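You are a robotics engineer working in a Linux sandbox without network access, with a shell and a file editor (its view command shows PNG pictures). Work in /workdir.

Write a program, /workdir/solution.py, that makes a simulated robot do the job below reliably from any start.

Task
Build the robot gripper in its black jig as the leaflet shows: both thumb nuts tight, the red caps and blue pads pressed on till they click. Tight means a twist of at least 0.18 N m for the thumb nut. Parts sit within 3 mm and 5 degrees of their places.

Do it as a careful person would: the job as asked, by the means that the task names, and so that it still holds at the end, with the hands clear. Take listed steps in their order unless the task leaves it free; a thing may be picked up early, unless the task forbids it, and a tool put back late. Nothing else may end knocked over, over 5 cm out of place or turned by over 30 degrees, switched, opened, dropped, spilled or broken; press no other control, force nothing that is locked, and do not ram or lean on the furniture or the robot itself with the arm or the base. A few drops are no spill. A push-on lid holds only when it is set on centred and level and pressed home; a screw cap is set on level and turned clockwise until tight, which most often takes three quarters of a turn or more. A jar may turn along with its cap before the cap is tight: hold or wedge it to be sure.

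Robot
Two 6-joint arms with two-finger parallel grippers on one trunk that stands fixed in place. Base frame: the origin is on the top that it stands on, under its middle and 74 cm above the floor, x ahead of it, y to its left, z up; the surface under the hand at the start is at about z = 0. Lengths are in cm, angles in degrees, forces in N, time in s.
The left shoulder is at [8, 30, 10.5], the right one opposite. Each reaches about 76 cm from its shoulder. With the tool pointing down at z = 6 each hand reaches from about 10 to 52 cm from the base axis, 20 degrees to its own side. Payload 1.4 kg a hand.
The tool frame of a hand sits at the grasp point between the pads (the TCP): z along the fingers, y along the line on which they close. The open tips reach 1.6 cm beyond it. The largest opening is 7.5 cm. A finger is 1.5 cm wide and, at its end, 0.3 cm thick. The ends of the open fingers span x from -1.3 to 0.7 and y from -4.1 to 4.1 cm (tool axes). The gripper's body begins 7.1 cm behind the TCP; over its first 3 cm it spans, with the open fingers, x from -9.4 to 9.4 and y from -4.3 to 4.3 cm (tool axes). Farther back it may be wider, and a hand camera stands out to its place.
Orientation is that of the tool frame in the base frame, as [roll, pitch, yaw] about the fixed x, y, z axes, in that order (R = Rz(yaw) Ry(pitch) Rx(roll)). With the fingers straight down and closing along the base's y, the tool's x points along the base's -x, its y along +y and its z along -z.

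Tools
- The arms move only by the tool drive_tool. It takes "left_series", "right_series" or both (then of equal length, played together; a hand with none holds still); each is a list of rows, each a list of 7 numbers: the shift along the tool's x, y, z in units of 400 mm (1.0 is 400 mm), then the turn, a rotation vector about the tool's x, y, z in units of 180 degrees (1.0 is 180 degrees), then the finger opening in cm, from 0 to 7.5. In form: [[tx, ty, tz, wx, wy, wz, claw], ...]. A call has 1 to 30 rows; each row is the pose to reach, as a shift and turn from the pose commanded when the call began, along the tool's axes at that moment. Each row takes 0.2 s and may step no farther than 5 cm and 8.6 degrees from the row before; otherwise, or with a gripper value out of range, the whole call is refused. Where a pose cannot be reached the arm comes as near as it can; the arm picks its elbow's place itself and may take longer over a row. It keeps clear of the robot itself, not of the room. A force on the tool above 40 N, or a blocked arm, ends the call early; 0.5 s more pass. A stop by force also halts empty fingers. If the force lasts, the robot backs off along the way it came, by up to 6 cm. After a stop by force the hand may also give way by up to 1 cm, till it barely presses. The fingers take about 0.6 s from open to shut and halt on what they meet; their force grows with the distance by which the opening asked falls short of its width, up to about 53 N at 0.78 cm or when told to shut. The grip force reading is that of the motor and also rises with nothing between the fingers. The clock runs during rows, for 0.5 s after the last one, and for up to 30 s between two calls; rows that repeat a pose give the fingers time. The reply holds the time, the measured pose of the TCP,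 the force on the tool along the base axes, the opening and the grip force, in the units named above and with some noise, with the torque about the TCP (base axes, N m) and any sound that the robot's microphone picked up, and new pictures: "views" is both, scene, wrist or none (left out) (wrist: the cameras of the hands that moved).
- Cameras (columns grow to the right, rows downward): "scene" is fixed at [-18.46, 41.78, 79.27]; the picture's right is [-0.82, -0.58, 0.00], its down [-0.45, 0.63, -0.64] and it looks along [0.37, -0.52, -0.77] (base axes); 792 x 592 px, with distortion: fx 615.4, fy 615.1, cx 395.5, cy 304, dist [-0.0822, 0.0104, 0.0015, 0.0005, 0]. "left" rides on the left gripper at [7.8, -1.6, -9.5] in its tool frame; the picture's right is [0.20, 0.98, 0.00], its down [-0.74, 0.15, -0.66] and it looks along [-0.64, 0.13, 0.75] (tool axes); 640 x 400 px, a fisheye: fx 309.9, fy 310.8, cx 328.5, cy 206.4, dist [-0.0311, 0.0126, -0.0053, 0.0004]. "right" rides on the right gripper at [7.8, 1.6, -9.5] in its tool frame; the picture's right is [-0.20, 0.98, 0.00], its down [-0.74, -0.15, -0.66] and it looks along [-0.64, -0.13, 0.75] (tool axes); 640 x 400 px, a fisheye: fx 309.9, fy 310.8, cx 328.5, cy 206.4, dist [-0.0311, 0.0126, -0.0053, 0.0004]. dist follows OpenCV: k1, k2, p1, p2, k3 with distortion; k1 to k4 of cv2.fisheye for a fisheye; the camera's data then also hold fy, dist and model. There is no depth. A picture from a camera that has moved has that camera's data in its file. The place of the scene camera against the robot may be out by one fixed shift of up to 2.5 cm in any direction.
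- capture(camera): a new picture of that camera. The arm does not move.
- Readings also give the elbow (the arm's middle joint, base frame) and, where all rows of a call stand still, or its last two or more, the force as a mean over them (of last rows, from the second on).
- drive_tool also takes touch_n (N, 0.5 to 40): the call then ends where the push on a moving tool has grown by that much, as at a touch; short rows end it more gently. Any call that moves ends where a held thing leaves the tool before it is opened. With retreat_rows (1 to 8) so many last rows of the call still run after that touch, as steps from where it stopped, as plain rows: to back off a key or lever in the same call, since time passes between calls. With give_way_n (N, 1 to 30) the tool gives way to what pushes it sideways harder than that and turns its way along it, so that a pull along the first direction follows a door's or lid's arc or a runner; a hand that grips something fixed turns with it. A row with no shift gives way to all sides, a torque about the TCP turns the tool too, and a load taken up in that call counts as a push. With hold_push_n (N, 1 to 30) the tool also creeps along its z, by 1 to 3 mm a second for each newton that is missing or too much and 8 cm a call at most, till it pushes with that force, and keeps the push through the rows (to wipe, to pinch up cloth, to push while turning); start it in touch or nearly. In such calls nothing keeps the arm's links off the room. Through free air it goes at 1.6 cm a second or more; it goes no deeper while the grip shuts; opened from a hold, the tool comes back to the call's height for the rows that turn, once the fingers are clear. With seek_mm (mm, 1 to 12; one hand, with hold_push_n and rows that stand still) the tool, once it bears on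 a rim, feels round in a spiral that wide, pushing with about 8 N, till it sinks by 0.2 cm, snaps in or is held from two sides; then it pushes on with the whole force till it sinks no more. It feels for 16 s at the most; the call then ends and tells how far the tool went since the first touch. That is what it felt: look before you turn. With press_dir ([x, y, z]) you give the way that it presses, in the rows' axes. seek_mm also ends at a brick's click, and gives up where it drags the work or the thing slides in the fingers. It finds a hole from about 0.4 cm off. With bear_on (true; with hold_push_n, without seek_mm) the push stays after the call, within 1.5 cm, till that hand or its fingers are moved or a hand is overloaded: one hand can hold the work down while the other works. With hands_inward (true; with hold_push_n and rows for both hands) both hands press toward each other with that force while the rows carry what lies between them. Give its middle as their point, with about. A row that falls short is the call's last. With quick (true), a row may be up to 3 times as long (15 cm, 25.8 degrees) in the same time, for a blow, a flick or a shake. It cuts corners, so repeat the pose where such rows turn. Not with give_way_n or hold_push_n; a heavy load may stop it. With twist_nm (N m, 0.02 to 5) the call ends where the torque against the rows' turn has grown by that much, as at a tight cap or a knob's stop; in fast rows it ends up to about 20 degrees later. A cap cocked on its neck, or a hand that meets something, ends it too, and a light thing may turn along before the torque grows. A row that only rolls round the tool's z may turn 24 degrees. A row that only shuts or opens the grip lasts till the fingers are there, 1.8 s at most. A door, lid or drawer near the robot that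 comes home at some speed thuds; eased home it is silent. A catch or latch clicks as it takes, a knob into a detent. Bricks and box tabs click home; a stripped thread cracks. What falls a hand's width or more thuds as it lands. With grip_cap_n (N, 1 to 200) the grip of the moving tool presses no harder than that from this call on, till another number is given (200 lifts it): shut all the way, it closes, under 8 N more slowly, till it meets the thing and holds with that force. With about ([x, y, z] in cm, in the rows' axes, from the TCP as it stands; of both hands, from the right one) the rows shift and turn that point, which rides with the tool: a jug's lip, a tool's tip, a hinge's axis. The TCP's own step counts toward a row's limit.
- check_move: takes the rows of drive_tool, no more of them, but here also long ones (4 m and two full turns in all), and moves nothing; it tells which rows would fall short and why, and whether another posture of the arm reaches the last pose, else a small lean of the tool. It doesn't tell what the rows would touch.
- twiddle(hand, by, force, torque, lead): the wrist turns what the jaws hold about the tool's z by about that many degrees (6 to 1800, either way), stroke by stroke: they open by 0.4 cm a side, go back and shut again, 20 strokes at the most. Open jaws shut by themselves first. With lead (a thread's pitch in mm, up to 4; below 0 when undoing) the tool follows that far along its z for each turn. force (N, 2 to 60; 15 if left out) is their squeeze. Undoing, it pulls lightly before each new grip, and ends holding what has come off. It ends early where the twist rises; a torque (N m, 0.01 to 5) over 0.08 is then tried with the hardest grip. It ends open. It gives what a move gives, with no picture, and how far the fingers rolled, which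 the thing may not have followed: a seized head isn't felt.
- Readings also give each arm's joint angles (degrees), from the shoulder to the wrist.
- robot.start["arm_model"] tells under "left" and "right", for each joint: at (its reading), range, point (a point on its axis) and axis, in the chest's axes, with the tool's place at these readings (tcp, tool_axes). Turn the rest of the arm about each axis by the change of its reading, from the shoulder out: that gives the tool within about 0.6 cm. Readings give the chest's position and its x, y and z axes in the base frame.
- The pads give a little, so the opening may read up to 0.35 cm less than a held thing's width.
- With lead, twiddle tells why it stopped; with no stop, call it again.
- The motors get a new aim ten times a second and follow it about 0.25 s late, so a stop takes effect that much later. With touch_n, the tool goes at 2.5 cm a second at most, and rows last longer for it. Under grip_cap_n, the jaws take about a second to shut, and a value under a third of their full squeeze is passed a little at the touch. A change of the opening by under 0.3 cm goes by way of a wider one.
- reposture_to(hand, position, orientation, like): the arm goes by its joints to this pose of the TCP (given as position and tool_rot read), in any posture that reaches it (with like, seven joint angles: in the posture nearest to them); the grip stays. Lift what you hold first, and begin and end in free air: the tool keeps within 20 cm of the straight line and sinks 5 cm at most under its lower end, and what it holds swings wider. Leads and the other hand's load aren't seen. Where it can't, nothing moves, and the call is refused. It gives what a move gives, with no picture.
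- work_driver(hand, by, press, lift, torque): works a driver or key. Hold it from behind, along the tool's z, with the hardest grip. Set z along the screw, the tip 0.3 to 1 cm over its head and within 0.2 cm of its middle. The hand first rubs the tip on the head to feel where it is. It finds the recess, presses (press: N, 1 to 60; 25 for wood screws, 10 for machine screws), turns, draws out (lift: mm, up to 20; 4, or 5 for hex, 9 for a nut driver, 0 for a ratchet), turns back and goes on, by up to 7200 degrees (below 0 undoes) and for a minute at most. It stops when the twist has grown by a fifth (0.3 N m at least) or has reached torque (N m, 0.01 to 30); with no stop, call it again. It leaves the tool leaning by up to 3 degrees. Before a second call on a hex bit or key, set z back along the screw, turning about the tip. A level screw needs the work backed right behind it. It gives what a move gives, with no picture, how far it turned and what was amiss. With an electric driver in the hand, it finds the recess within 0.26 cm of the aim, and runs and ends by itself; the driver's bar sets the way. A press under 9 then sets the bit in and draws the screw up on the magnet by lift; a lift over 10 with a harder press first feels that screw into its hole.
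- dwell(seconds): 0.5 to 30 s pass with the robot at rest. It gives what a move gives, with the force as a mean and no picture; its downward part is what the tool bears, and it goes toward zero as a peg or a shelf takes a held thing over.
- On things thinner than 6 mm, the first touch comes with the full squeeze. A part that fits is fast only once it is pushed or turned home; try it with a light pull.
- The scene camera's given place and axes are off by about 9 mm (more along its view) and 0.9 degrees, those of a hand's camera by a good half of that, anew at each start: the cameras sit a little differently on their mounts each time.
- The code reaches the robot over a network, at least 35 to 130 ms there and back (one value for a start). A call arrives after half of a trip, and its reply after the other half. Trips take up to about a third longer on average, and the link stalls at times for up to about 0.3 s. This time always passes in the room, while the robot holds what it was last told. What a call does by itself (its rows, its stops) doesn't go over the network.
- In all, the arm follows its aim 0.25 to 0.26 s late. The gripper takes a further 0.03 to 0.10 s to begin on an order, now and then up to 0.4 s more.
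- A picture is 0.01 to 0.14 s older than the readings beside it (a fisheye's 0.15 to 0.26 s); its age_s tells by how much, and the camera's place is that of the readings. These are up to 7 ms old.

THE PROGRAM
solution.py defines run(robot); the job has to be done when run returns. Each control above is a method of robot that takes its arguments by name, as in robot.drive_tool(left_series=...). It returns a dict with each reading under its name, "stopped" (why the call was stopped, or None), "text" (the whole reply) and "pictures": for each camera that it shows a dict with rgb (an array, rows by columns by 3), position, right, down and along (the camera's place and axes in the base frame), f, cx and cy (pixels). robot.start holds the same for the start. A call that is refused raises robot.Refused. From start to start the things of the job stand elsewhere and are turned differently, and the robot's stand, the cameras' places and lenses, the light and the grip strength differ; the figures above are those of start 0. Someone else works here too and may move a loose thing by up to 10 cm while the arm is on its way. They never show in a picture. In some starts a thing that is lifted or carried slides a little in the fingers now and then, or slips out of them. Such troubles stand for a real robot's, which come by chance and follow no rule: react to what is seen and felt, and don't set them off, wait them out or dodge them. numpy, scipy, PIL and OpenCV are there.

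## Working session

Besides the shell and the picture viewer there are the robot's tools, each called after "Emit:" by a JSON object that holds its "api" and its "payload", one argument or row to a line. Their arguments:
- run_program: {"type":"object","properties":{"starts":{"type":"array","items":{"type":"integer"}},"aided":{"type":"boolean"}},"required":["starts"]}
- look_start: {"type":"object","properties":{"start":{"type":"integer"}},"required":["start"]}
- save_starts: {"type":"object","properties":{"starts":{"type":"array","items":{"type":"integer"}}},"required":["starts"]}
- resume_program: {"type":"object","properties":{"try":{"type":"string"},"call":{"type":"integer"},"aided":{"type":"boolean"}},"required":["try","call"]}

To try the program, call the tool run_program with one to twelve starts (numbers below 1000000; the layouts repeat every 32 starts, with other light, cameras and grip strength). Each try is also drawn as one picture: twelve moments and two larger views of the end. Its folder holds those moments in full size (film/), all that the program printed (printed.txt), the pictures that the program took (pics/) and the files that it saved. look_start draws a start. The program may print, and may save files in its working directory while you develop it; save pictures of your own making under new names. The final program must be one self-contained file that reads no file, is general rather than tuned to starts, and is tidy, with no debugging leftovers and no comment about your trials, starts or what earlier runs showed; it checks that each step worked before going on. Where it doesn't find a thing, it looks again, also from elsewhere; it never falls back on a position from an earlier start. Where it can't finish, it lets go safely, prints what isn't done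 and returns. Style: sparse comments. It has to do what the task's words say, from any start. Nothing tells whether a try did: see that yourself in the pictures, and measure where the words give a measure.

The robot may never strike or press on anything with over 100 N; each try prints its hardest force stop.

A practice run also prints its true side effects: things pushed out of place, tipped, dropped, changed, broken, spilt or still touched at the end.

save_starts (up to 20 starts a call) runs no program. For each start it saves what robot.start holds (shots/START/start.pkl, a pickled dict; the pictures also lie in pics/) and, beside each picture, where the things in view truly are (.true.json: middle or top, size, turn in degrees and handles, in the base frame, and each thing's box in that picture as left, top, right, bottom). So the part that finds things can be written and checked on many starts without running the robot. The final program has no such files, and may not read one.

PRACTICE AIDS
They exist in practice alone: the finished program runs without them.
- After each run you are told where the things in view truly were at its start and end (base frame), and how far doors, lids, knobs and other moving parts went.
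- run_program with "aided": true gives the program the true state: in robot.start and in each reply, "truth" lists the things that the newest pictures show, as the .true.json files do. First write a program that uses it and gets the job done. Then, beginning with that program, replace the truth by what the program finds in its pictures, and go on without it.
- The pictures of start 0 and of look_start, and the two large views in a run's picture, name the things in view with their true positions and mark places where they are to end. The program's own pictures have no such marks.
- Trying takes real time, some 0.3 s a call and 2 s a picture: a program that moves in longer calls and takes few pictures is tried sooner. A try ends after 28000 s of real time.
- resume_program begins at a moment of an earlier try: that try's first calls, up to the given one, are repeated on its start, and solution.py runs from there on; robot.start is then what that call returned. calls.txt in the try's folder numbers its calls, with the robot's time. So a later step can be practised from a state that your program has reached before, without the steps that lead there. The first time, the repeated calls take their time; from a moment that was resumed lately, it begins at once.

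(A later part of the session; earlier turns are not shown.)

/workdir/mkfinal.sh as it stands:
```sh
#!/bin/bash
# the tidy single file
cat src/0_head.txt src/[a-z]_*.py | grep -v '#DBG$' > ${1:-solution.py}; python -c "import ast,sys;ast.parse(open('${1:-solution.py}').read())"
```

```bash
cd /workdir && cat src_bak12/j_handle.py
```

```text
# ---------------------------------------------------------------- handling parts

GIVE = 0.09    # how far the arm yields to each newton
PINCH = shift(z=TIP - 0.35)


def nearest_twin(kind, pose, like):
    if GRIPS[kind][0][1] is None:
        return pose @ turn(2, yaw_of(like) - yaw_of(pose))
    return min(twins(kind, pose), key=lambda twin: abs(wrap(yaw_of(twin) - yaw_of(like))))


def lowest_tip(arm):
    return apply(arm.tool, [(x, y * (arm.width / 2 + 0.2), TIP) for x in (-0.6, 0.6) for y in (-1, 1)])[:, 2].min()


class Handler(Scout):
    """Fetches parts, by way of a free spot on the table where no single grasp will do."""

    def stock(self, kind):
        return [t for t in self.bench.loose if t.kind == kind]

    def any_way_up(self, part):
        return [t for t in self.bench.loose if PART[t.kind] == part]

    def seatings(self, kind, seat):
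        """The arms and grasps with which a part can be left at this seat, the easiest first."""
        fallen = [t for t in self.any_way_up(kind) if t.perched]
        for least in (1.2, 0.5, 0.1):
            found = [(2 * put[0] + grasp.cost, arm, grasp) for grasp, arm in product(grasps(kind), self.arms)
                     if grasp.fits() and (put := to_leave(arm, grasp, seat, fallen, least))]
            if found:
                return sorted(found, key=lambda way: way[0])
        raise Trouble("the place of the %s is out of reach" % kind)

    def onward(self, kind, seatings):
        """The arms and grasps for a part's next step: to its seat, or nearer upright if it has tumbled."""
        if kind not in TUMBLES:
            return seatings
        return [(grasp.cost, arm, grasp) for grasp in grasps(kind) for arm in self.arms]

    def direct_ways(self, things, seatings, gone=None):
        """Ways to carry one of these things straight to its seat: cost, arm, grasp and thing."""
        ways = []
        for cost, arm, grasp in seatings:
            if ways and min(ways)[0] < cost + 1.5:
                break
            for thing in things:
                take = to_take(arm, grasp, thing.pose, [thing, gone])
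                if take:
                    extra = arm.resting / 2 + 9 * (thing.quality < 0.5)
                    ways.append((cost + take[0] + extra, len(ways), arm, grasp, thing))
        return sorted(ways)

    def rough_ways(self, things):
        """Ways to get hold of one of these things at all."""
        ways = []
        for least in (0.7, 0.1):
            for grasp in grasps(things[0].kind, True):
                if len(ways) > 12 and min(ways)[0] < grasp.cost + 2.5 or len(ways) > 80:
                    break
                for arm, thing in product(self.arms, things):
                    take = to_take(arm, grasp, thing.pose, [thing], least)
                    if take:
                        ways.append((take[0] + grasp.cost, len(ways), arm, grasp, thing))
            if ways:
                break
        return sorted(ways)

    def sight(self, view, thing):
        """Finds a thing anew under the hovering hand, and trims the arm to the table there."""
        if thing.racked:
            return self.sight_pin(view, thing)
        if thing.kind not in TUMBLES:
            self.bench.last_seen = thing.points.mean(0)
        view.find_parts()
        tumbler = thing.shape.small and PART[thing.kind] in self.bench.upset
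        seen = view.identify(thing) if tumbler else self.find_again(view, thing)
        self.bench.loose[:] = [t for t in self.bench.loose if t is not thing]
        if seen is None or PART[seen.kind] != "pin" and (seen.fit.support < 0.6 or seen.quality < 0.42):
            raise Trouble("the %s is not where it was" % thing.kind)
        print(" seen %.2f %.2f" % (seen.quality, seen.fit.support), end="")  #DBG
        view.note(seen, surely=True)
        if seen.kind != thing.kind:
            raise Trouble("the %s turns out to be a %s" % (thing.kind, seen.kind))
        if seen.perched: print(" perched", to_vec(seen.pose), end="")  #DBG
        view.arm.trim = np.eye(4) if seen.perched else seen.pose @ inv(view.camera @ seen.fit.pose)
        return seen

    def find_again(self, view, thing):
        spot = thing.points.mean(0)
        parts = ("left finger", "right finger") if "finger" in thing.kind else (PART[thing.kind],)
        kinds = sorted({thing.kind}.union(*map(self.bench.kinds_of, parts)))
        seen = likeliest([view.search(kind, spot) for kind in kinds] + [view.fit_loose(thing.kind, thing.pose)])
        around = [self.bench.jig] + [t for t in self.bench.near(spot, 8) if norm(t.centre - thing.centre) > 1.5]
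        if thing.perched or not thing.shape.small and gap_to(around, thing.shape, thing.pose) < 1.5:
            level = seen and not seen.raised
            lifts = [0] if level else (0, 0.6, -0.6) if thing.perched else (0, 0.7, 1.4)
            free = likeliest(view.fit_loose(thing.kind, shift(z=z) @ thing.pose, True) for z in lifts)
            if level and free and not (view.may_lie(free) and gap_to(around, free.shape, free.pose) < 0.4):
                return seen
            seen = free if free and (not seen or free.quality > seen.quality + (0.08 if level else -0.05)) else seen
        return seen

    def sight_pin(self, view, pin):
        self.bench.loose[:] = [t for t in self.bench.loose if not t.racked]
        if not self.stock("rack"):
            raise Trouble("the rack is not where it was")
        rack = self.sight(view, max(self.stock("rack"), key=lambda t: t.quality))
        pins = [t for t in self.bench.loose if t.racked]
        pin = min(pins, key=lambda t: norm(t.pose[:3, 3] - pin.pose[:3, 3]), default=pin)
        camera = view.arm.trim @ view.camera
        fit = Fit(view.picture, pin.shape, inv(camera) @ pin.pose, sure(0.08, 0.08, 0.03, 1, 1, 0.1),
                  view.blockers()[:1] + [(rack.shape, rack.fit.pose, -0.02)], (5, 3))
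        print(" pin %.2f" % fit.support, end="")  #DBG
        if fit.support > 0.45:
            pin.pose = flat(*apply(camera @ fit.pose, (0, 0, 2.4))[:2], 0, pin.pose[2, 3])
        return pin

    def look_for(self, part, count):
        """Searches round the place where a part was last seen, then everywhere, until so many are known."""
        spot, wanted = self.bench.last_seen, [part] * count
        cells = np.vstack([self.table_cells(), [(x, y, 5.5) for x, y in product(range(-9, 10, 3), repeat=2)]])
        for reach in (13, 24, 200):
            near = cells[norm((cells - spot)[:, :2], axis=1) < reach]
            weights = np.ones(len(near))
            for arm in sorted(self.arms, key=lambda a: norm(a.foot - spot) + 15 * a.resting):
                if self.missing(wanted):
                    self.park(arm.other)
                    for view in self.survey(arm, near, weights, wanted):
                        if self.missing(wanted):
                            view.find_fallen(part, near)
            found = sorted(self.any_way_up(part), key=lambda t: -t.quality)
            if len(found) >= count:
                self.bench.loose[:] = [t for t in self.bench.loose if t not in found[count:] or t.kind == part]
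                return
        self.bench.upset.add(part)
        self.bench.emptied.clear()
        for rack in self.stock("rack") * (part == "pin"):
            self.bench.fill_rack(rack)
        raise Lost("no %s is to be found" % part)

    def touch_down(self, arm):
        """Feels for the table with the fingertips and trims the arm's height to it."""
        if arm.move(shift(z=0.45 - lowest_tip(arm)) @ arm.tool) and lowest_tip(arm) > 1:
            raise Trouble("the hand cannot get down to the table")
        arm.press(3)
        print(" touch %.2f" % lowest_tip(arm), end="")  #DBG
        if abs(lowest_tip(arm)) > 0.55:
            raise Trouble("a fingertip landed on something")
        arm.trim = shift(z=-lowest_tip(arm)) @ arm.trim
        arm.rise(3 * GIVE + 0.1)

    def pick(self, arm, grasp, thing):
        kind, upright = thing.kind, thing.kind == "pin"
        print("\n%s %s p%d r%d s%d w%.1f" % (kind, arm.name, grasp.pitch, grasp.roll, grasp.skew, grasp.wide), thing.centre[:2].round(), end="")  #DBG
        self.park(arm.other)
        aimed = twin_of(to_take(arm, grasp, thing.pose, [thing], 1.2) or to_take(arm, grasp, thing.pose, [thing], 0.05))
        self.bench.failed.append(aimed @ grasp.tool)
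        arm.travel(backed(aimed @ grasp.tool, HOVER, upright), grasp.wide, look=True)
        thing = self.sight(View(arm), thing)
        pose = nearest_twin(kind, thing.pose, aimed)
        tool, hover = pose @ grasp.tool, arm.tool
        self.bench.failed.pop()
        if norm(to_vec(inv(aimed) @ pose) / (1, 1, 1, 8, 8, 20 if kind in TUMBLES else 8)) > 1.2:
            raise Trouble("the %s lies otherwise than was thought" % kind)
        room = strain(arm, tool, grasp.wide, [thing], 2, upright, 0.05, 0.02)
        self.bench.failed.append(tool)
        if not room:
            raise Trouble("there is no room for the hand")
        try:
            arm.settle(backed(tool, 1.9, upright), 0.12)
            self.take_hold(arm, grasp, thing, tool)
            self.bench.failed.pop()
        finally:
            if not arm.held:
                arm.grip(grasp.wide)
            arm.rise(2.0 if upright or thing.perched else 0.7)
            arm.move(hover)

    def take_hold(self, arm, grasp, thing, tool):
        low = grasp.tips < 1 and not thing.perched
        if low:
            arm.move(backed(tool, 0.45 - grasp.tips, False))
            self.touch_down(arm)
        arm.settle(tool, 0.1, 4)
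        if grasp.roll:
            arm.move(grasp.dip @ tool, opening=grasp.narrow)
            if low:
                arm.press(2)
                arm.rise(GIVE)
        slip = to_vec(inv(tool) @ arm.tool) * (1, 0, not grasp.roll, 0, 1, 0)
        if grasp.roll or grasp.skew:
            arm.grip(0, grip_cap_n=8)
        arm.grip(0, grip_cap_n=200)
        print(" width %.2f" % arm.width, end="")  #DBG
        if thing.racked:
            self.bench.emptied.append(thing.pose[:3, 3])
            self.bench.loose[:] = [t for t in self.bench.loose if t is not thing]
        if not -0.4 < arm.width - grasp.width < (1.0 if grasp.skew or grasp.roll else 0.2):
            if not thing.racked:
                self.bench.upset.add(PART[thing.kind])
            raise Trouble("the jaws missed the %s" % thing.kind)
        self.bench.loose[:] = [t for t in self.bench.loose if t is not thing]
        arm.held = Thing(thing.kind, inv(grasp.square @ from_vec(slip)))
        arm.held.width = grasp.width

    def feel_held(self, view, margin=0.06):
        """Finds how the held part lies between the jaws; returns the angle by which it has swung there."""
        arm, held = view.arm, view.arm.held
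        back, jaws, slack = inv(arm.mount), view.blockers()[:1], carried(PINCH, held.pose)

        def fit(slide, swing, *sigmas):
            start = back @ PINCH @ shift(z=slide) @ turn(1, swing) @ inv(PINCH) @ held.pose
            prior = np.linalg.inv(slack @ np.diag(np.square(sigmas)) @ slack.T)
            return Fit(view.picture, held.shape, start, prior, jaws, (8, 5, 3, 2), back @ held.pose)

        firm = fit(0, 0, 0.12, 0.04, 0.1, 0.6, 1.0, 0.6)
        slid = max((fit(z, a, 0.2, 0.05, 0.4, 0.8, 12, 0.8) for z in (0, 0.4) for a in (0, -10, 10, -22, 22)),
                   key=lambda f: f.support * f.seen)
        best = slid if slid.support > firm.support + margin and slid.seen > 0.8 * firm.seen else firm
        moved = to_vec(inv(PINCH) @ arm.mount @ best.pose @ inv(held.pose) @ PINCH)
        print(" held %.2f %.2f" % (firm.support, slid.support), moved[[0, 2, 4]], end="")  #DBG
        held.pose = arm.mount @ best.pose
        return moved[4]

    def free_spot(self, arm, grasp, thing, origin, seatings):
        """A pose on the table where this grasp can leave a thing, if possible one from which it gets on."""
        cells, others = self.table_cells(), [t for t in self.bench.loose if t is not thing] + [self.bench.jig]
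        others.append(Thing("feet", self.cal.stand, shape=FEET))
        shape, onward = SHAPES[grasp.result], self.onward(grasp.result, seatings)
        free = np.min([t.distance(cells) for t in others] + [self.bench.distance(cells) - 3], 0)
        spots = cells[(free > min(shape.radius, 4) + 1) & (cells[:, 1] > -25)]
        awkward = np.maximum(abs(cdist(spots[:, :2], [a.foot[:2] for a in self.arms]) - 30) - 8, 0)
        awkward = awkward[:, arm.index] + awkward[:, [a.index for _, a, _ in onward[:9]]].min(1)
        order = np.argsort(awkward + 0.3 * norm(spots - origin, axis=1) + self.rng.uniform(0, 6, len(spots)))
        options = []
        for spot in spots[np.r_[np.repeat(order[:40], 4), order[40:160]]]:
            pose = flat(*spot[:2], self.rng.uniform(0, 360)) @ shift(*-shape.centre[:2])
            near = [t for t in others if norm(t.centre - spot) < t.shape.radius + shape.radius + 3]
            put = gap_to(near, shape, pose) > 1.6 and to_leave(arm, grasp, pose, but=[thing])
            if put:
                ways = self.direct_ways([Thing(grasp.result, pose, 1.0)], onward, thing)
                options.append((put[0] + (ways[0][0] if ways else 99), put[1]))
                if sum(cost < 99 for cost, _ in options) > 5:
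                    break
        if not options:
            raise Trouble("no free spot for the %s" % thing.kind)
        return easiest(options)

    def put_down(self, arm, grasp, pose):
        held = arm.held
        print("\n  put down", grasp.result, pose[:2, 3].round(), end="")  #DBG
        arm.travel(shift(z=HOVER) @ pose @ grasp.leave, look=True)
        view = View(arm)
        view.find_parts()
        if gap_to(self.bench.loose, SHAPES[grasp.result], pose) < 0.7:
            raise Trouble("the spot for the %s is taken" % held.kind)
        self.feel_held(view, 0.16 if held.kind in TUMBLES else 0.06)
        tool = pose @ grasp.tilt @ inv(held.pose)
        if any(arm.solve(shift(z=z) @ tool, 1) is None for z in (0, HOVER)):
            tool = pose @ grasp.leave
        arm.move(shift(z=1.5) @ tool)
        arm.move(shift(z=0.6) @ tool)
        arm.press(3, 8)
        arm.rise(2 * GIVE)
        print(" left", to_vec(inv(pose @ grasp.tilt) @ arm.tool @ held.pose), end="")  #DBG
        self.bench.loose.append(Thing(grasp.result, on_table(arm.tool @ held.pose @ inv(grasp.tilt)), 0.55))
        self.bench.last_seen = pose[:3, 3]
        self.let_go(arm, max(grasp.free, arm.width + 1))

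    def set_aside(self, arm, grasp, seatings):
        """Empties the hand: at a free spot if one can be reached, else gently where it is."""
        for _ in range(4):
            with suppress(Trouble):
                if arm.held:
                    self.put_down(arm, grasp, self.free_spot(arm, grasp, arm.held, arm.tool[:3, 3], seatings)[1])
        if arm.held:
            self.bench.last_seen = arm.tool[:3, 3] * (1, 1, 0)
            arm.press(3, 30)
            self.let_go(arm, grasp.free)

    def let_go(self, arm, opening):
        arm.held = None
        arm.grip(opening)
        arm.rise(HOVER)

    def relay(self, things, seatings):
        """Moves one of these things to a spot from which it can be carried straight to its seat."""
        plans = []
        for cost, _, arm, grasp, thing in self.rough_ways(things)[:8]:
            with suppress(Trouble):
                onward, pose = self.free_spot(arm, grasp, thing, thing.centre, seatings)
                plans.append((cost + onward / 2, arm, grasp, thing, pose))
                if onward < 99:
                    break
        if not plans:
            self.bench.loose[:] = [t for t in self.bench.loose if t not in things]
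            raise Trouble("the %s cannot be reached" % things[0].kind)
        _, arm, grasp, thing, pose = easiest(plans)
        try:
            self.pick(arm, grasp, thing)
            self.put_down(arm, grasp, pose)
        finally:
            self.set_aside(arm, grasp, seatings)

    def way_to(self, kind, seatings):
        """The arm, grasp and thing for the next step with a part of this kind; a fallen one goes first."""
        for _ in range(3):
            things = [t for t in self.stock(kind) if t.perched or kind == "pin" and not t.racked] or self.stock(kind)
            if self.bench.dropped or not things:
                raise Trouble("the %s has to be looked for" % kind)
            ways = self.direct_ways(things, self.onward(kind, seatings))
            if ways:
                return ways[0][2:]
            self.relay(things, seatings)
        raise Trouble("the %s cannot be brought to its place" % kind)

    def gather(self, part, count, seatings):
        """Finds a part that has fallen or is not known, and stands it up if it has tumbled."""
        dropped, self.bench.dropped = self.bench.dropped, False
        if dropped or not self.any_way_up(part):
            self.look_for(part, count if dropped else 1)
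        for kind in TUMBLES:
            if PART[kind] == part and self.stock(kind):
                arm, grasp, thing = self.way_to(kind, seatings)
                try:
                    self.pick(arm, grasp, thing)
                finally:
                    self.set_aside(arm, grasp, seatings)
```

```bash
cd /workdir && mkdir -p src_bak13_tally && cp src/* src_bak13_tally/ && cp src_bak12/* src/ && ./mkfinal.sh && cp solution.py final_c.py && awk 'length>120' solution.py | wc -l; grep -c DBG solution.py; wc -l solution.py; python -m pyflakes solution.py 2>/dev/null | head; python -c "import solution"
```

```text
0
0
2281 solution.py
```

Emit:
{"api": "run_program", "payload": {
  "starts": [428,429,430,431,432,433,434,435,436,437,438,439]
}}

```text
start 428: the program ran to its end; ended at 1355 s after 700 calls; force stops 0; side effects: none; picture: runs/036_start428/film.png
truly, at the start (base frame, cm): gripper palm middle [21.3, 9.2, 2.1], turned 171.0 degrees; left gripper finger middle [40.2, 28.8, 1.7], turned 84.0 degrees; right gripper finger middle [39.7, 16.5, 1.7], turned 173.0 degrees; pivot pin middle [37.4, -18.5, 2.1], turned -79.0 degrees; finger link middle [15.2, -8.8, 0.5], turned 94.0 degrees; pivot pin middle [38.0, -22.0, 2.1], turned -79.0 degrees; finger link middle [18.8, -42.2, 0.5], turned -99.0 degrees; pivot pin middle [38.7, -25.6, 2.1], turned -79.0 degrees; finger link middle [47.1, -17.4, 0.5], turned 85.0 degrees; pivot pin middle [39.4, -29.1, 2.1], turned -79.0 degrees; finger link middle [17.6, -26.4, 0.5], turned 14.0 degrees; palm cover middle [23.1, 32.2, 0.4], turned -159.0 degrees; thumb nut middle [57.2, 23.9, 0.8], turned 150.0 degrees; finger pad middle [33.0, -38.2, 1.0], turned -92.0 degrees;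 pin cap middle [33.3, 8.7, 0.7], turned -152.0 degrees; pin cap middle [45.7, -29.2, 0.7], turned 18.0 degrees
truly, at the end (base frame, cm): gripper palm middle [27.2, -4.0, 2.9], turned -91.0 degrees; left gripper finger middle [37.7, 1.2, 2.5], turned -90.0 degrees; right gripper finger middle [37.7, -9.3, 2.5], turned -90.0 degrees; pivot pin middle [28.0, 0.7, 2.8], turned 122.0 degrees; finger link middle [32.0, -6.7, 2.7], turned 70.0 degrees; pivot pin middle [29.1, -5.6, 2.8], turned 102.0 degrees; finger link middle [32.0, -1.3, 2.7], turned -70.0 degrees; pivot pin middle [29.1, -2.4, 2.8], turned -13.0 degrees; finger link middle [30.8, 1.8, 2.7], turned 110.0 degrees; pivot pin middle [27.9, -8.7, 2.8], turned 125.0 degrees; finger link middle [30.8, -9.8, 2.7], turned -110.0 degrees; palm cover middle [27.7, -4.0, 3.6], turned -91.0 degrees; thumb nut middle [26.2, -1.1, 4.7], turned 67.0 degrees; finger pad middle [40.9, -7.7, 2.4], turned -90.0 degrees; pin cap middle [33.8, -10.8, 3.9], turned 179.0 degrees; pin cap middle [35.0, -7.7, 3.9], turned 63.0 degrees

start 429: the program ran to its end; ended at 1555 s after 810 calls; force stops 0; side effects: none; picture: runs/036_start429/film.png
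truly, at the start (base frame, cm): gripper palm middle [18.4, 1.5, 2.1], turned -168.0 degrees; left gripper finger middle [22.4, 12.9, 1.7], turned -80.0 degrees; right gripper finger middle [36.5, 5.0, 1.7], turned 149.0 degrees; pivot pin middle [38.7, -28.3, 2.1], turned -99.0 degrees; finger link middle [20.3, -18.6, 0.5], turned 21.0 degrees; pivot pin middle [38.1, -31.9, 2.1], turned -99.0 degrees; finger link middle [29.2, -42.3, 0.5], turned 161.0 degrees; pivot pin middle [37.5, -35.4, 2.1], turned -99.0 degrees; finger link middle [44.2, -43.5, 0.5], turned -15.0 degrees; pivot pin middle [37.0, -39.0, 2.1], turned -99.0 degrees; finger link middle [49.3, -16.1, 0.5], turned 14.0 degrees; palm cover middle [54.1, 16.4, 0.4], turned 34.0 degrees; thumb nut middle [36.8, 30.2, 0.8], turned 117.0 degrees; finger pad middle [44.0, -25.0, 1.0], turned 82.0 degrees; pin cap middle [44.8, -13.4, 0.7], turned -168.0 degrees; pin cap middle [24.5, -47.7, 0.7], turned 1.0 degrees
truly, at the end (base frame, cm): gripper palm middle [27.2, -14.0, 2.9], turned -90.0 degrees; left gripper finger middle [37.7, -8.7, 2.5], turned -90.0 degrees; right gripper finger middle [37.7, -19.3, 2.5], turned -90.0 degrees; pivot pin middle [27.9, -9.3, 2.8], turned 0.0 degrees; finger link middle [30.8, -19.8, 2.7], turned -109.0 degrees; finger link middle [32.0, -16.7, 2.7], turned -109.0 degrees; pivot pin middle [29.1, -12.4, 2.8], turned -34.0 degrees; finger link middle [32.0, -11.4, 2.7], turned -70.0 degrees; pivot pin middle [29.1, -15.7, 2.8], turned -42.0 degrees; finger link middle [30.8, -8.3, 2.7], turned -69.0 degrees; palm cover middle [27.7, -14.1, 3.6], turned -90.0 degrees; thumb nut middle [26.2, -11.1, 4.7], turned 51.0 degrees; finger pad middle [40.9, -10.3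, 2.4], turned -90.0 degrees; pin cap middle [33.7, -20.8, 3.9], turned 117.0 degrees; pin cap middle [35.0, -17.7, 3.9], turned 46.0 degrees; thumb nut middle [26.2, -16.9, 4.7], turned -89.0 degrees

start 430: the program ran to its end; ended at 1318 s after 710 calls; force stops 0; side effects: none; picture: runs/036_start430/film.png
truly, at the start (base frame, cm): gripper palm middle [18.7, 20.7, 2.1], turned -179.0 degrees; left gripper finger middle [50.2, 36.9, 1.7], turned 173.0 degrees; right gripper finger middle [35.5, 22.8, 1.7], turned -174.0 degrees; pivot pin middle [37.4, -6.4, 2.1], turned -73.0 degrees; finger link middle [14.3, -1.0, 0.5], turned -151.0 degrees; pivot pin middle [38.4, -9.9, 2.1], turned -73.0 degrees; finger link middle [23.8, -5.0, 0.5], turned -95.0 degrees; pivot pin middle [39.5, -13.3, 2.1], turned -73.0 degrees; finger link middle [28.0, -36.6, 0.5], turned 167.0 degrees; pivot pin middle [40.5, -16.8, 2.1], turned -73.0 degrees; finger link middle [47.8, -34.6, 0.5], turned -131.0 degrees; palm cover middle [30.0, 47.2, 0.4], turned 10.0 degrees; thumb nut middle [21.3, 34.9, 0.8], turned -72.0 degrees; finger pad middle [47.0, -19.1, 1.0], turned -27.0 degrees; pin cap middle [35.0, -38.4, 0.7], turned -69.0 degrees; pin cap middle [29.2, -28.6, 0.7], turned 146.0 degrees
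truly, at the end (base frame, cm): gripper palm middle [27.2, 6.0, 2.9], turned -91.0 degrees; left gripper finger middle [37.7, 11.3, 2.5], turned -90.0 degrees; right gripper finger middle [37.7, 0.8, 2.5], turned -90.0 degrees; pivot pin middle [29.1, 4.4, 2.8], turned -76.0 degrees; finger link middle [32.1, 3.4, 2.7], turned -110.0 degrees; pivot pin middle [27.9, 10.7, 2.8], turned -41.0 degrees; finger link middle [30.8, 11.8, 2.7], turned -70.0 degrees; pivot pin middle [27.9, 1.3, 2.8], turned -45.0 degrees; finger link middle [30.8, 0.3, 2.7], turned -110.0 degrees; pivot pin middle [29.1, 7.6, 2.8], turned -46.0 degrees; finger link middle [32.0, 8.6, 2.7], turned -70.0 degrees; palm cover middle [27.6, 6.1, 3.6], turned -91.0 degrees; thumb nut middle [26.2, 3.1, 4.7], turned -106.0 degrees; finger pad middle [40.9, 9.7, 2.4], turned -91.0 degrees; pin cap middle [34.9, 9.8, 3.9], turned -9.0 degrees; pin cap middle [35.0, 2.3, 4.0], turned -171.0 degrees

start 431: the program ran to its end; ended at 1452 s after 753 calls; force stops 0; side effects: none; picture: runs/036_start431/film.png
truly, at the start (base frame, cm): gripper palm middle [38.8, 33.4, 2.1], turned -104.0 degrees; left gripper finger middle [56.7, 37.1, 1.7], turned -174.0 degrees; right gripper finger middle [16.7, 0.4, 1.7], turned -87.0 degrees; pivot pin middle [40.7, -9.9, 2.1], turned -121.0 degrees; finger link middle [22.9, -8.7, 0.5], turned 106.0 degrees; pivot pin middle [38.8, -12.9, 2.1], turned -121.0 degrees; finger link middle [34.5, -36.3, 0.5], turned -65.0 degrees; pivot pin middle [37.0, -16.0, 2.1], turned -121.0 degrees; finger link middle [17.2, -21.5, 0.5], turned 138.0 degrees; pivot pin middle [35.1, -19.1, 2.1], turned -121.0 degrees; finger link middle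 [27.2, -20.6, 0.5], turned -89.0 degrees; palm cover middle [22.8, 25.9, 0.4], turned 92.0 degrees; thumb nut middle [19.0, 43.0, 0.8], turned 149.0 degrees; finger pad middle [28.1, -29.2, 1.0], turned -94.0 degrees; pin cap middle [51.7, -25.4, 0.7], turned 117.0 degrees; pin cap middle [24.6, -15.1, 0.7], turned -89.0 degrees
truly, at the end (base frame, cm): gripper palm middle [27.2, 6.0, 2.9], turned -91.0 degrees; left gripper finger middle [37.7, 11.2, 2.5], turned -91.0 degrees; right gripper finger middle [37.7, 0.7, 2.5], turned -90.0 degrees; pivot pin middle [28.0, 10.7, 2.8], turned -88.0 degrees; finger link middle [32.0, 8.7, 2.7], turned -71.0 degrees; finger link middle [30.8, 0.3, 2.7], turned -110.0 degrees; pivot pin middle [29.1, 7.6, 2.8], turned 120.0 degrees; finger link middle [30.9, 11.8, 2.7], turned -70.0 degrees; pivot pin middle [29.1, 4.4, 2.8], turned 74.0 degrees; finger link middle [32.0, 3.4, 2.7], turned 70.0 degrees; palm cover middle [27.6, 6.0, 3.6], turned -90.0 degrees; thumb nut middle [26.2, 8.9, 4.7], turned -114.0 degrees; finger pad middle [40.9, 2.3, 2.4], turned -90.0 degrees; pin cap middle [33.8, 12.8, 3.9], turned 162.0 degrees; pin cap middle [35.0, 2.3, 3.9], turned 76.0 degrees; thumb nut middle [26.2, 3.1, 4.7], turned -2.0 degrees

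start 432: the program ran to its end; ended at 1241 s after 666 calls; force stops 0; side effects: none; picture: runs/036_start432/film.png
truly, at the start (base frame, cm): gripper palm middle [30.1, 23.1, 2.1], turned 85.0 degrees; left gripper finger middle [43.1, 35.0, 1.7], turned -99.0 degrees; right gripper finger middle [17.8, 4.4, 1.7], turned 12.0 degrees; pivot pin middle [35.7, -10.0, 2.1], turned -84.0 degrees; finger link middle [30.5, -32.4, 0.5], turned -142.0 degrees; pivot pin middle [36.1, -13.5, 2.1], turned -84.0 degrees; finger link middle [18.7, -8.3, 0.5], turned 151.0 degrees; pivot pin middle [36.5, -17.1, 2.1], turned -84.0 degrees; finger link middle [45.1, -30.1, 0.5], turned -173.0 degrees; pivot pin middle [36.9, -20.7, 2.1], turned -84.0 degrees; finger link middle [26.7, -7.1, 0.5], turned -125.0 degrees; palm cover middle [23.3, 48.2, 0.4], turned 2.0 degrees; thumb nut middle [18.7, 36.2, 0.8], turned -111.0 degrees; finger pad middle [29.9, -18.5, 1.0], turned -44.0 degrees; pin cap middle [46.7, -9.5, 0.7], turned -62.0 degrees; pin cap middle [46.2, 2.3, 0.7], turned -20.0 degrees
truly, at the end (base frame, cm): gripper palm middle [27.2, 6.0, 2.9], turned -91.0 degrees; left gripper finger middle [37.7, 11.3, 2.5], turned -90.0 degrees; right gripper finger middle [37.7, 0.8, 2.5], turned -90.0 degrees; pivot pin middle [28.0, 10.7, 2.8], turned -55.0 degrees; finger link middle [32.0, 3.4, 2.7], turned 70.0 degrees; pivot pin middle [27.9, 1.3, 2.8], turned -59.0 degrees; finger link middle [30.8, 0.3, 2.7], turned -110.0 degrees; pivot pin middle [29.1, 7.6, 2.8], turned -43.0 degrees; finger link middle [30.9, 11.8, 2.7], turned -70.0 degrees; pivot pin middle [29.1, 4.4, 2.8], turned -45.0 degrees; finger link middle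 [32.0, 8.7, 2.7], turned -70.0 degrees; palm cover middle [27.6, 6.0, 3.6], turned -91.0 degrees; thumb nut middle [26.2, 8.9, 4.7], turned -179.0 degrees; finger pad middle [40.9, 2.3, 2.4], turned -90.0 degrees; pin cap middle [34.9, 2.3, 3.9], turned 103.0 degrees; pin cap middle [33.8, 12.8, 3.9], turned -61.0 degrees

start 433: the program ran to its end; ended at 1261 s after 679 calls; force stops 0; side effects: none; picture: runs/036_start433/film.png
truly, at the start (base frame, cm): gripper palm middle [15.2, 6.6, 2.1], turned -49.0 degrees; left gripper finger middle [36.0, 0.4, 1.7], turned -89.0 degrees; right gripper finger middle [33.4, -9.2, 1.7], turned -160.0 degrees; pivot pin middle [39.7, -35.7, 2.1], turned -78.0 degrees; finger link middle [13.6, -14.3, 0.5], turned 72.0 degrees; pivot pin middle [40.4, -39.3, 2.1], turned -78.0 degrees; finger link middle [17.4, -27.9, 0.5], turned 147.0 degrees; pivot pin middle [41.2, -42.8, 2.1], turned -78.0 degrees; finger link middle [15.8, -42.0, 0.5], turned -143.0 degrees; pivot pin middle [41.9, -46.3, 2.1], turned -78.0 degrees; finger link middle [23.5, -55.0, 0.5], turned -61.0 degrees; palm cover middle [37.2, 9.3, 0.4], turned -12.0 degrees; thumb nut middle [51.9, 2.7, 0.8], turned 64.0 degrees; finger pad middle [39.4, -54.5, 1.0], turned 85.0 degrees; pin cap middle [35.0, -49.8, 0.7], turned -67.0 degrees; pin cap middle [21.1, -48.8, 0.7], turned -149.0 degrees
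truly, at the end (base frame, cm): gripper palm middle [27.2, -24.0, 2.9], turned -91.0 degrees; left gripper finger middle [37.7, -18.7, 2.5], turned -90.0 degrees; right gripper finger middle [37.7, -29.2, 2.5], turned -90.0 degrees; pivot pin middle [29.1, -25.6, 2.8], turned -16.0 degrees; finger link middle [32.0, -21.3, 2.7], turned 110.0 degrees; pivot pin middle [29.1, -22.4, 2.8], turned 169.0 degrees; finger link middle [30.8, -18.2, 2.7], turned 110.0 degrees; finger link middle [30.8, -29.7, 2.7], turned -110.0 degrees; pivot pin middle [27.9, -19.3, 2.8], turned 123.0 degrees; finger link middle [32.0, -26.6, 2.7], turned 70.0 degrees; palm cover middle [27.6, -23.9, 3.6], turned -91.0 degrees; thumb nut middle [26.2, -21.1, 4.7], turned -6.0 degrees; finger pad middle [40.9, -27.7, 2.4], turned 91.0 degrees; pin cap middle [33.8, -30.8, 3.9], turned -36.0 degrees; pin cap middle [35.0, -27.7, 3.9], turned -118.0 degrees; thumb nut middle [26.2, -26.9, 4.7], turned -3.0 degrees

start 434: the program ran to its end; ended at 1452 s after 769 calls; force stops 0; side effects: none; picture: runs/036_start434/film.png
truly, at the start (base frame, cm): gripper palm middle [19.5, -3.0, 2.1], turned -137.0 degrees; left gripper finger middle [31.1, -8.9, 1.7], turned -17.0 degrees; right gripper finger middle [41.9, -10.6, 1.7], turned 96.0 degrees; pivot pin middle [41.8, -39.4, 2.1], turned -87.0 degrees; finger link middle [24.8, -39.6, 0.5], turned 102.0 degrees; pivot pin middle [42.0, -43.0, 2.1], turned -87.0 degrees; finger link middle [9.4, -51.1, 0.5], turned -72.0 degrees; pivot pin middle [42.2, -46.6, 2.1], turned -87.0 degrees; finger link middle [53.4, -50.0, 0.5], turned 102.0 degrees; pivot pin middle [42.4, -50.2, 2.1], turned -87.0 degrees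; finger link middle [19.1, -60.4, 0.5], turned 81.0 degrees; palm cover middle [38.6, 13.5, 0.4], turned 46.0 degrees; thumb nut middle [17.6, -21.0, 0.8], turned -26.0 degrees; finger pad middle [51.8, -58.4, 1.0], turned 120.0 degrees; pin cap middle [11.3, -37.0, 0.7], turned -67.0 degrees; pin cap middle [45.8, -27.3, 0.7], turned 139.0 degrees
truly, at the end (base frame, cm): gripper palm middle [27.2, -24.0, 2.9], turned -91.0 degrees; left gripper finger middle [37.7, -18.7, 2.5], turned -90.0 degrees; right gripper finger middle [37.7, -29.3, 2.5], turned -90.0 degrees; pivot pin middle [29.1, -25.6, 2.8], turned -33.0 degrees; finger link middle [32.0, -26.7, 2.7], turned 70.0 degrees; finger link middle [32.0, -21.4, 2.7], turned 111.0 degrees; finger link middle [30.9, -18.2, 2.7], turned 111.0 degrees; pivot pin middle [28.0, -19.3, 2.8], turned -149.0 degrees; finger link middle [30.8, -29.8, 2.7], turned 70.0 degrees; palm cover middle [27.7, -24.1, 3.6], turned -91.0 degrees; thumb nut middle [26.2, -26.9, 4.7], turned -84.0 degrees; finger pad middle [40.9, -27.8, 2.4], turned 90.0 degrees; pin cap middle [33.8, -17.1, 3.9], turned 141.0 degrees; pin cap middle [33.7, -30.9, 3.9], turned 139.0 degrees; thumb nut middle [26.2, -21.1, 4.7], turned -77.0 degrees; finger pad middle [40.9, -20.3, 2.4], turned 89.0 degrees

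start 435: the program ran to its end; ended at 1345 s after 716 calls; force stops 0; side effects: none; picture: runs/036_start435/film.png
truly, at the start (base frame, cm): gripper palm middle [13.2, -12.5, 2.1], turned 170.0 degrees; left gripper finger middle [45.5, -5.2, 1.7], turned 142.0 degrees; right gripper finger middle [44.5, -18.6, 1.7], turned 72.0 degrees; pivot pin middle [38.2, -49.7, 2.1], turned -92.0 degrees; finger link middle [14.6, -46.5, 0.5], turned -26.0 degrees; pivot pin middle [38.1, -53.3, 2.1], turned -92.0 degrees; finger link middle [21.9, -63.4, 0.5], turned 84.0 degrees; pivot pin middle [37.9, -56.9, 2.1], turned -92.0 degrees; finger link middle [21.4, -53.0, 0.5], turned 170.0 degrees; pivot pin middle [37.8, -60.5, 2.1], turned -92.0 degrees; finger link middle [32.2, -76.5, 0.5], turned 65.0 degrees; palm cover middle [25.7, 1.8, 0.4], turned 159.0 degrees; thumb nut middle [14.2, -20.5, 0.8], turned 36.0 degrees; finger pad middle [48.9, -48.8, 1.0], turned 64.0 degrees; pin cap middle [11.9, -36.2, 0.7], turned 153.0 degrees; pin cap middle [20.9, -72.6, 0.7], turned 37.0 degrees
truly, at the end (base frame, cm): gripper palm middle [27.2, -34.0, 2.9], turned -91.0 degrees; left gripper finger middle [37.7, -28.7, 2.5], turned -90.0 degrees; right gripper finger middle [37.7, -39.2, 2.5], turned -90.0 degrees; pivot pin middle [29.1, -35.6, 2.8], turned 103.0 degrees; finger link middle [32.0, -36.6, 2.7], turned 70.0 degrees; pivot pin middle [29.1, -32.4, 2.8], turned 120.0 degrees; finger link middle [30.8, -39.8, 2.7], turned 70.0 degrees; pivot pin middle [27.9, -38.7, 2.8], turned -9.0 degrees; finger link middle [32.0, -31.3, 2.7], turned -70.0 degrees; pivot pin middle [27.9, -29.3, 2.8], turned 78.0 degrees; finger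 link middle [30.8, -28.2, 2.7], turned 110.0 degrees; palm cover middle [27.6, -33.9, 3.6], turned -91.0 degrees; thumb nut middle [26.2, -31.1, 4.7], turned -17.0 degrees; finger pad middle [40.9, -30.3, 2.4], turned 90.0 degrees; pin cap middle [33.8, -27.1, 3.9], turned 153.0 degrees; pin cap middle [34.9, -30.2, 3.9], turned 112.0 degrees

start 436: the program ran to its end; ended at 1370 s after 711 calls; force stops 0; side effects: none; picture: runs/036_start436/film.png
truly, at the start (base frame, cm): gripper palm middle [14.3, 1.5, 2.1], turned 93.0 degrees; left gripper finger middle [34.9, 5.2, 1.7], turned -5.0 degrees; right gripper finger middle [47.1, -14.8, 1.7], turned -10.0 degrees; pivot pin middle [38.5, -31.9, 2.1], turned -78.0 degrees; finger link middle [18.1, -43.0, 0.5], turned 171.0 degrees; pivot pin middle [39.2, -35.5, 2.1], turned -78.0 degrees; finger link middle [46.4, -34.4, 0.5], turned 161.0 degrees; pivot pin middle [39.9, -39.0, 2.1], turned -78.0 degrees; finger link middle [14.0, -16.7, 0.5], turned 131.0 degrees; pivot pin middle [40.6, -42.5, 2.1], turned -78.0 degrees; finger link middle [21.0, -26.0, 0.5], turned 21.0 degrees; palm cover middle [26.7, 19.3, 0.4], turned 155.0 degrees; thumb nut middle [47.5, 1.6, 0.8], turned -42.0 degrees; finger pad middle [12.8, -34.3, 1.0], turned -76.0 degrees; pin cap middle [22.9, -43.6, 0.7], turned -47.0 degrees; pin cap middle [27.2, -29.1, 0.7], turned -1.0 degrees
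truly, at the end (base frame, cm): gripper palm middle [27.2, -14.0, 2.9], turned -91.0 degrees; left gripper finger middle [37.7, -8.7, 2.5], turned -90.0 degrees; right gripper finger middle [37.7, -19.2, 2.5], turned -90.0 degrees; pivot pin middle [29.1, -15.6, 2.8], turned -44.0 degrees; finger link middle [32.0, -11.3, 2.7], turned -70.0 degrees; pivot pin middle [29.1, -12.4, 2.8], turned 2.0 degrees; finger link middle [30.8, -19.8, 2.7], turned -109.0 degrees; finger link middle [30.8, -8.3, 2.7], turned 110.0 degrees; pivot pin middle [27.9, -9.3, 2.8], turned 4.0 degrees; finger link middle [32.0, -16.6, 2.7], turned 71.0 degrees; palm cover middle [27.6, -14.0, 3.6], turned -91.0 degrees; thumb nut middle [26.2, -16.9, 4.7], turned -85.0 degrees; finger pad middle [40.9, -10.3, 2.4], turned -90.0 degrees; pin cap middle [35.0, -17.7, 3.9], turned -32.0 degrees; pin cap middle [33.7, -20.8, 3.9], turned -31.0 degrees; thumb nut middle [26.2, -11.1, 4.7], turned -166.0 degrees

start 437: the program ran to its end; ended at 1393 s after 699 calls; force stops 0; side effects: none; picture: runs/036_start437/film.png
truly, at the start (base frame, cm): gripper palm middle [11.3, 8.5, 2.1], turned -1.0 degrees; left gripper finger middle [47.2, 25.8, 1.7], turned 81.0 degrees; right gripper finger middle [34.1, 12.2, 1.7], turned 67.0 degrees; pivot pin middle [42.9, -19.3, 2.1], turned -112.0 degrees; finger link middle [32.4, -19.7, 0.5], turned -8.0 degrees; pivot pin middle [41.5, -22.7, 2.1], turned -112.0 degrees; finger link middle [13.2, -6.8, 0.5], turned 118.0 degrees; pivot pin middle [40.1, -26.0, 2.1], turned -112.0 degrees; finger link middle [24.9, -24.3, 0.5], turned -140.0 degrees; pivot pin middle [38.8, -29.3, 2.1], turned -112.0 degrees;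 finger link middle [31.5, -42.2, 0.5], turned -37.0 degrees; palm cover middle [25.8, 28.3, 0.4], turned 2.0 degrees; thumb nut middle [39.8, 32.9, 0.8], turned -132.0 degrees; finger pad middle [11.9, -15.0, 1.0], turned 31.0 degrees; pin cap middle [21.5, -34.8, 0.7], turned 171.0 degrees; pin cap middle [45.9, 4.1, 0.7], turned -100.0 degrees
truly, at the end (base frame, cm): gripper palm middle [27.2, -4.0, 2.9], turned -91.0 degrees; left gripper finger middle [37.7, 1.3, 2.5], turned -90.0 degrees; right gripper finger middle [37.7, -9.3, 2.5], turned -90.0 degrees; pivot pin middle [27.9, 0.7, 2.8], turned 90.0 degrees; finger link middle [32.0, -6.7, 2.7], turned -110.0 degrees; pivot pin middle [27.9, -8.7, 2.8], turned -79.0 degrees; finger link middle [30.8, 1.8, 2.7], turned 110.0 degrees; pivot pin middle [29.1, -2.4, 2.8], turned 122.0 degrees; finger link middle [32.0, -1.3, 2.7], turned -70.0 degrees; pivot pin middle [29.1, -5.6, 2.8], turned 104.0 degrees; finger link middle [30.8, -9.8, 2.7], turned -110.0 degrees; palm cover middle [27.7, -4.0, 3.6], turned -90.0 degrees; thumb nut middle [26.2, -6.9, 4.7], turned 124.0 degrees; finger pad middle [40.9, -0.3, 2.4], turned -91.0 degrees; pin cap middle [35.0, -7.7, 3.9], turned -173.0 degrees; pin cap middle [33.7, 2.9, 3.9], turned -56.0 degrees

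start 438: the program ran to its end; ended at 1384 s after 742 calls; force stops 0; side effects: none; picture: runs/036_start438/film.png
truly, at the start (base frame, cm): gripper palm middle [53.6, 19.5, 2.1], turned 1.0 degrees; left gripper finger middle [13.5, -14.5, 1.7], turned 175.0 degrees; right gripper finger middle [40.4, -1.2, 1.7], turned 82.0 degrees; pivot pin middle [32.8, -25.7, 2.1], turned -115.0 degrees; finger link middle [45.7, -16.5, 0.5], turned 178.0 degrees; pivot pin middle [31.3, -29.0, 2.1], turned -115.0 degrees; finger link middle [52.0, -48.4, 0.5], turned 149.0 degrees; pivot pin middle [29.8, -32.3, 2.1], turned -115.0 degrees; finger link middle [46.0, -41.3, 0.5], turned -179.0 degrees; pivot pin middle [28.3, -35.5, 2.1], turned -115.0 degrees; finger link middle [18.4, -38.9, 0.5], turned -148.0 degrees; palm cover middle [10.7, 15.6, 0.4], turned 166.0 degrees; thumb nut middle [37.2, 25.5, 0.8], turned 53.0 degrees; finger pad middle [38.0, -32.8, 1.0], turned 159.0 degrees; pin cap middle [49.3, -10.5, 0.7], turned 15.0 degrees; pin cap middle [18.0, -30.6, 0.7], turned -59.0 degrees
truly, at the end (base frame, cm): gripper palm middle [27.2, -14.0, 2.9], turned -90.0 degrees; left gripper finger middle [37.7, -8.7, 2.5], turned -90.0 degrees; right gripper finger middle [37.7, -19.3, 2.5], turned -90.0 degrees; pivot pin middle [29.1, -15.7, 2.8], turned -89.0 degrees; finger link middle [30.8, -8.3, 2.7], turned 111.0 degrees; pivot pin middle [29.1, -12.4, 2.8], turned 135.0 degrees; finger link middle [32.0, -11.3, 2.7], turned -70.0 degrees; finger link middle [32.0, -16.7, 2.7], turned -109.0 degrees; pivot pin middle [28.0, -9.3, 2.8], turned -12.0 degrees; finger link middle [30.8, -19.8, 2.7], turned -109.0 degrees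; palm cover middle [27.6, -14.0, 3.6], turned -91.0 degrees; thumb nut middle [26.2, -11.1, 4.7], turned -33.0 degrees; finger pad middle [40.9, -17.7, 2.4], turned 90.0 degrees; pin cap middle [33.7, -7.2, 3.9], turned -165.0 degrees; pin cap middle [33.8, -20.8, 3.9], turned 76.0 degrees; thumb nut middle [26.2, -16.9, 4.7], turned 23.0 degrees

start 439: the program ran to its end; ended at 1363 s after 724 calls; force stops 0; side effects: none; picture: runs/036_start439/film.png
truly, at the start (base frame, cm): gripper palm middle [22.8, 31.5, 2.1], turned -31.0 degrees; left gripper finger middle [35.9, 26.2, 1.7], turned 153.0 degrees; right gripper finger middle [17.1, 15.2, 1.7], turned 47.0 degrees; pivot pin middle [34.4, -13.1, 2.1], turned -102.0 degrees; finger link middle [28.5, -31.4, 0.5], turned 29.0 degrees; pivot pin middle [33.7, -16.6, 2.1], turned -102.0 degrees; finger link middle [16.5, 4.0, 0.5], turned 128.0 degrees; pivot pin middle [32.9, -20.1, 2.1], turned -102.0 degrees; finger link middle [26.7, -10.4, 0.5], turned -14.0 degrees; pivot pin middle [32.2, -23.7, 2.1], turned -102.0 degrees; finger link middle [54.4, -22.8, 0.5], turned 162.0 degrees; palm cover middle [35.5, 45.1, 0.4], turned 138.0 degrees; thumb nut middle [46.0, 14.5, 0.8], turned 43.0 degrees; finger pad middle [14.3, -3.2, 1.0], turned 8.0 degrees; pin cap middle [42.4, -7.8, 0.7], turned -90.0 degrees; pin cap middle [41.1, -13.5, 0.7], turned -135.0 degrees
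truly, at the end (base frame, cm): gripper palm middle [27.2, 6.0, 2.9], turned -91.0 degrees; left gripper finger middle [37.7, 11.3, 2.5], turned -90.0 degrees; right gripper finger middle [37.7, 0.7, 2.5], turned -90.0 degrees; pivot pin middle [28.0, 10.7, 2.8], turned -75.0 degrees; finger link middle [32.0, 3.3, 2.7], turned 70.0 degrees; pivot pin middle [27.9, 1.3, 2.8], turned -83.0 degrees; finger link middle [32.0, 8.6, 2.7], turned 110.0 degrees; pivot pin middle [29.1, 7.6, 2.8], turned -55.0 degrees; finger link middle [30.8, 0.2, 2.7], turned 70.0 degrees; pivot pin middle [29.1, 4.4, 2.8], turned -58.0 degrees; finger link middle [30.9, 11.8, 2.7], turned 110.0 degrees; palm cover middle [27.6, 6.0, 3.6], turned -91.0 degrees; thumb nut middle [26.2, 3.1, 4.7], turned -68.0 degrees; finger pad middle [40.9, 2.3, 2.4], turned 90.0 degrees; pin cap middle [33.8, 12.8, 3.9], turned -75.0 degrees; pin cap middle [33.8, -0.8, 3.9], turned -119.0 degrees
```

```bash
cd /workdir; for s in runs/036_*; do echo "$s: $(cat $s/printed.txt | head -3)"; done; ls runs/036_start428; for s in runs/036_*; do echo -n "$s "; grep -c "snap" $s/calls.txt; done; head -5 runs/036_start428/calls.txt | cut -c1-400
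```

```text
runs/036_start428: 
runs/036_start429: 
runs/036_start430: 
runs/036_start431: 
runs/036_start432: 
runs/036_start433: 
runs/036_start434: 
runs/036_start435: 
runs/036_start436: 
runs/036_start437: 
runs/036_start438: 
runs/036_start439: 
calls.txt
film
film.png
pics
printed.txt
solution.py
runs/036_start428 0
runs/036_start429 0
runs/036_start430 0
runs/036_start431 0
runs/036_start432 0
runs/036_start433 0
runs/036_start434 0
runs/036_start435 0
runs/036_start436 0
runs/036_start437 0
runs/036_start438 0
runs/036_start439 0
1 2.3 s drive_tool
2 3.8 s drive_tool
3 10.0 s drive_tool
4 12.7 s drive_tool
5 19.4 s drive_tool
```

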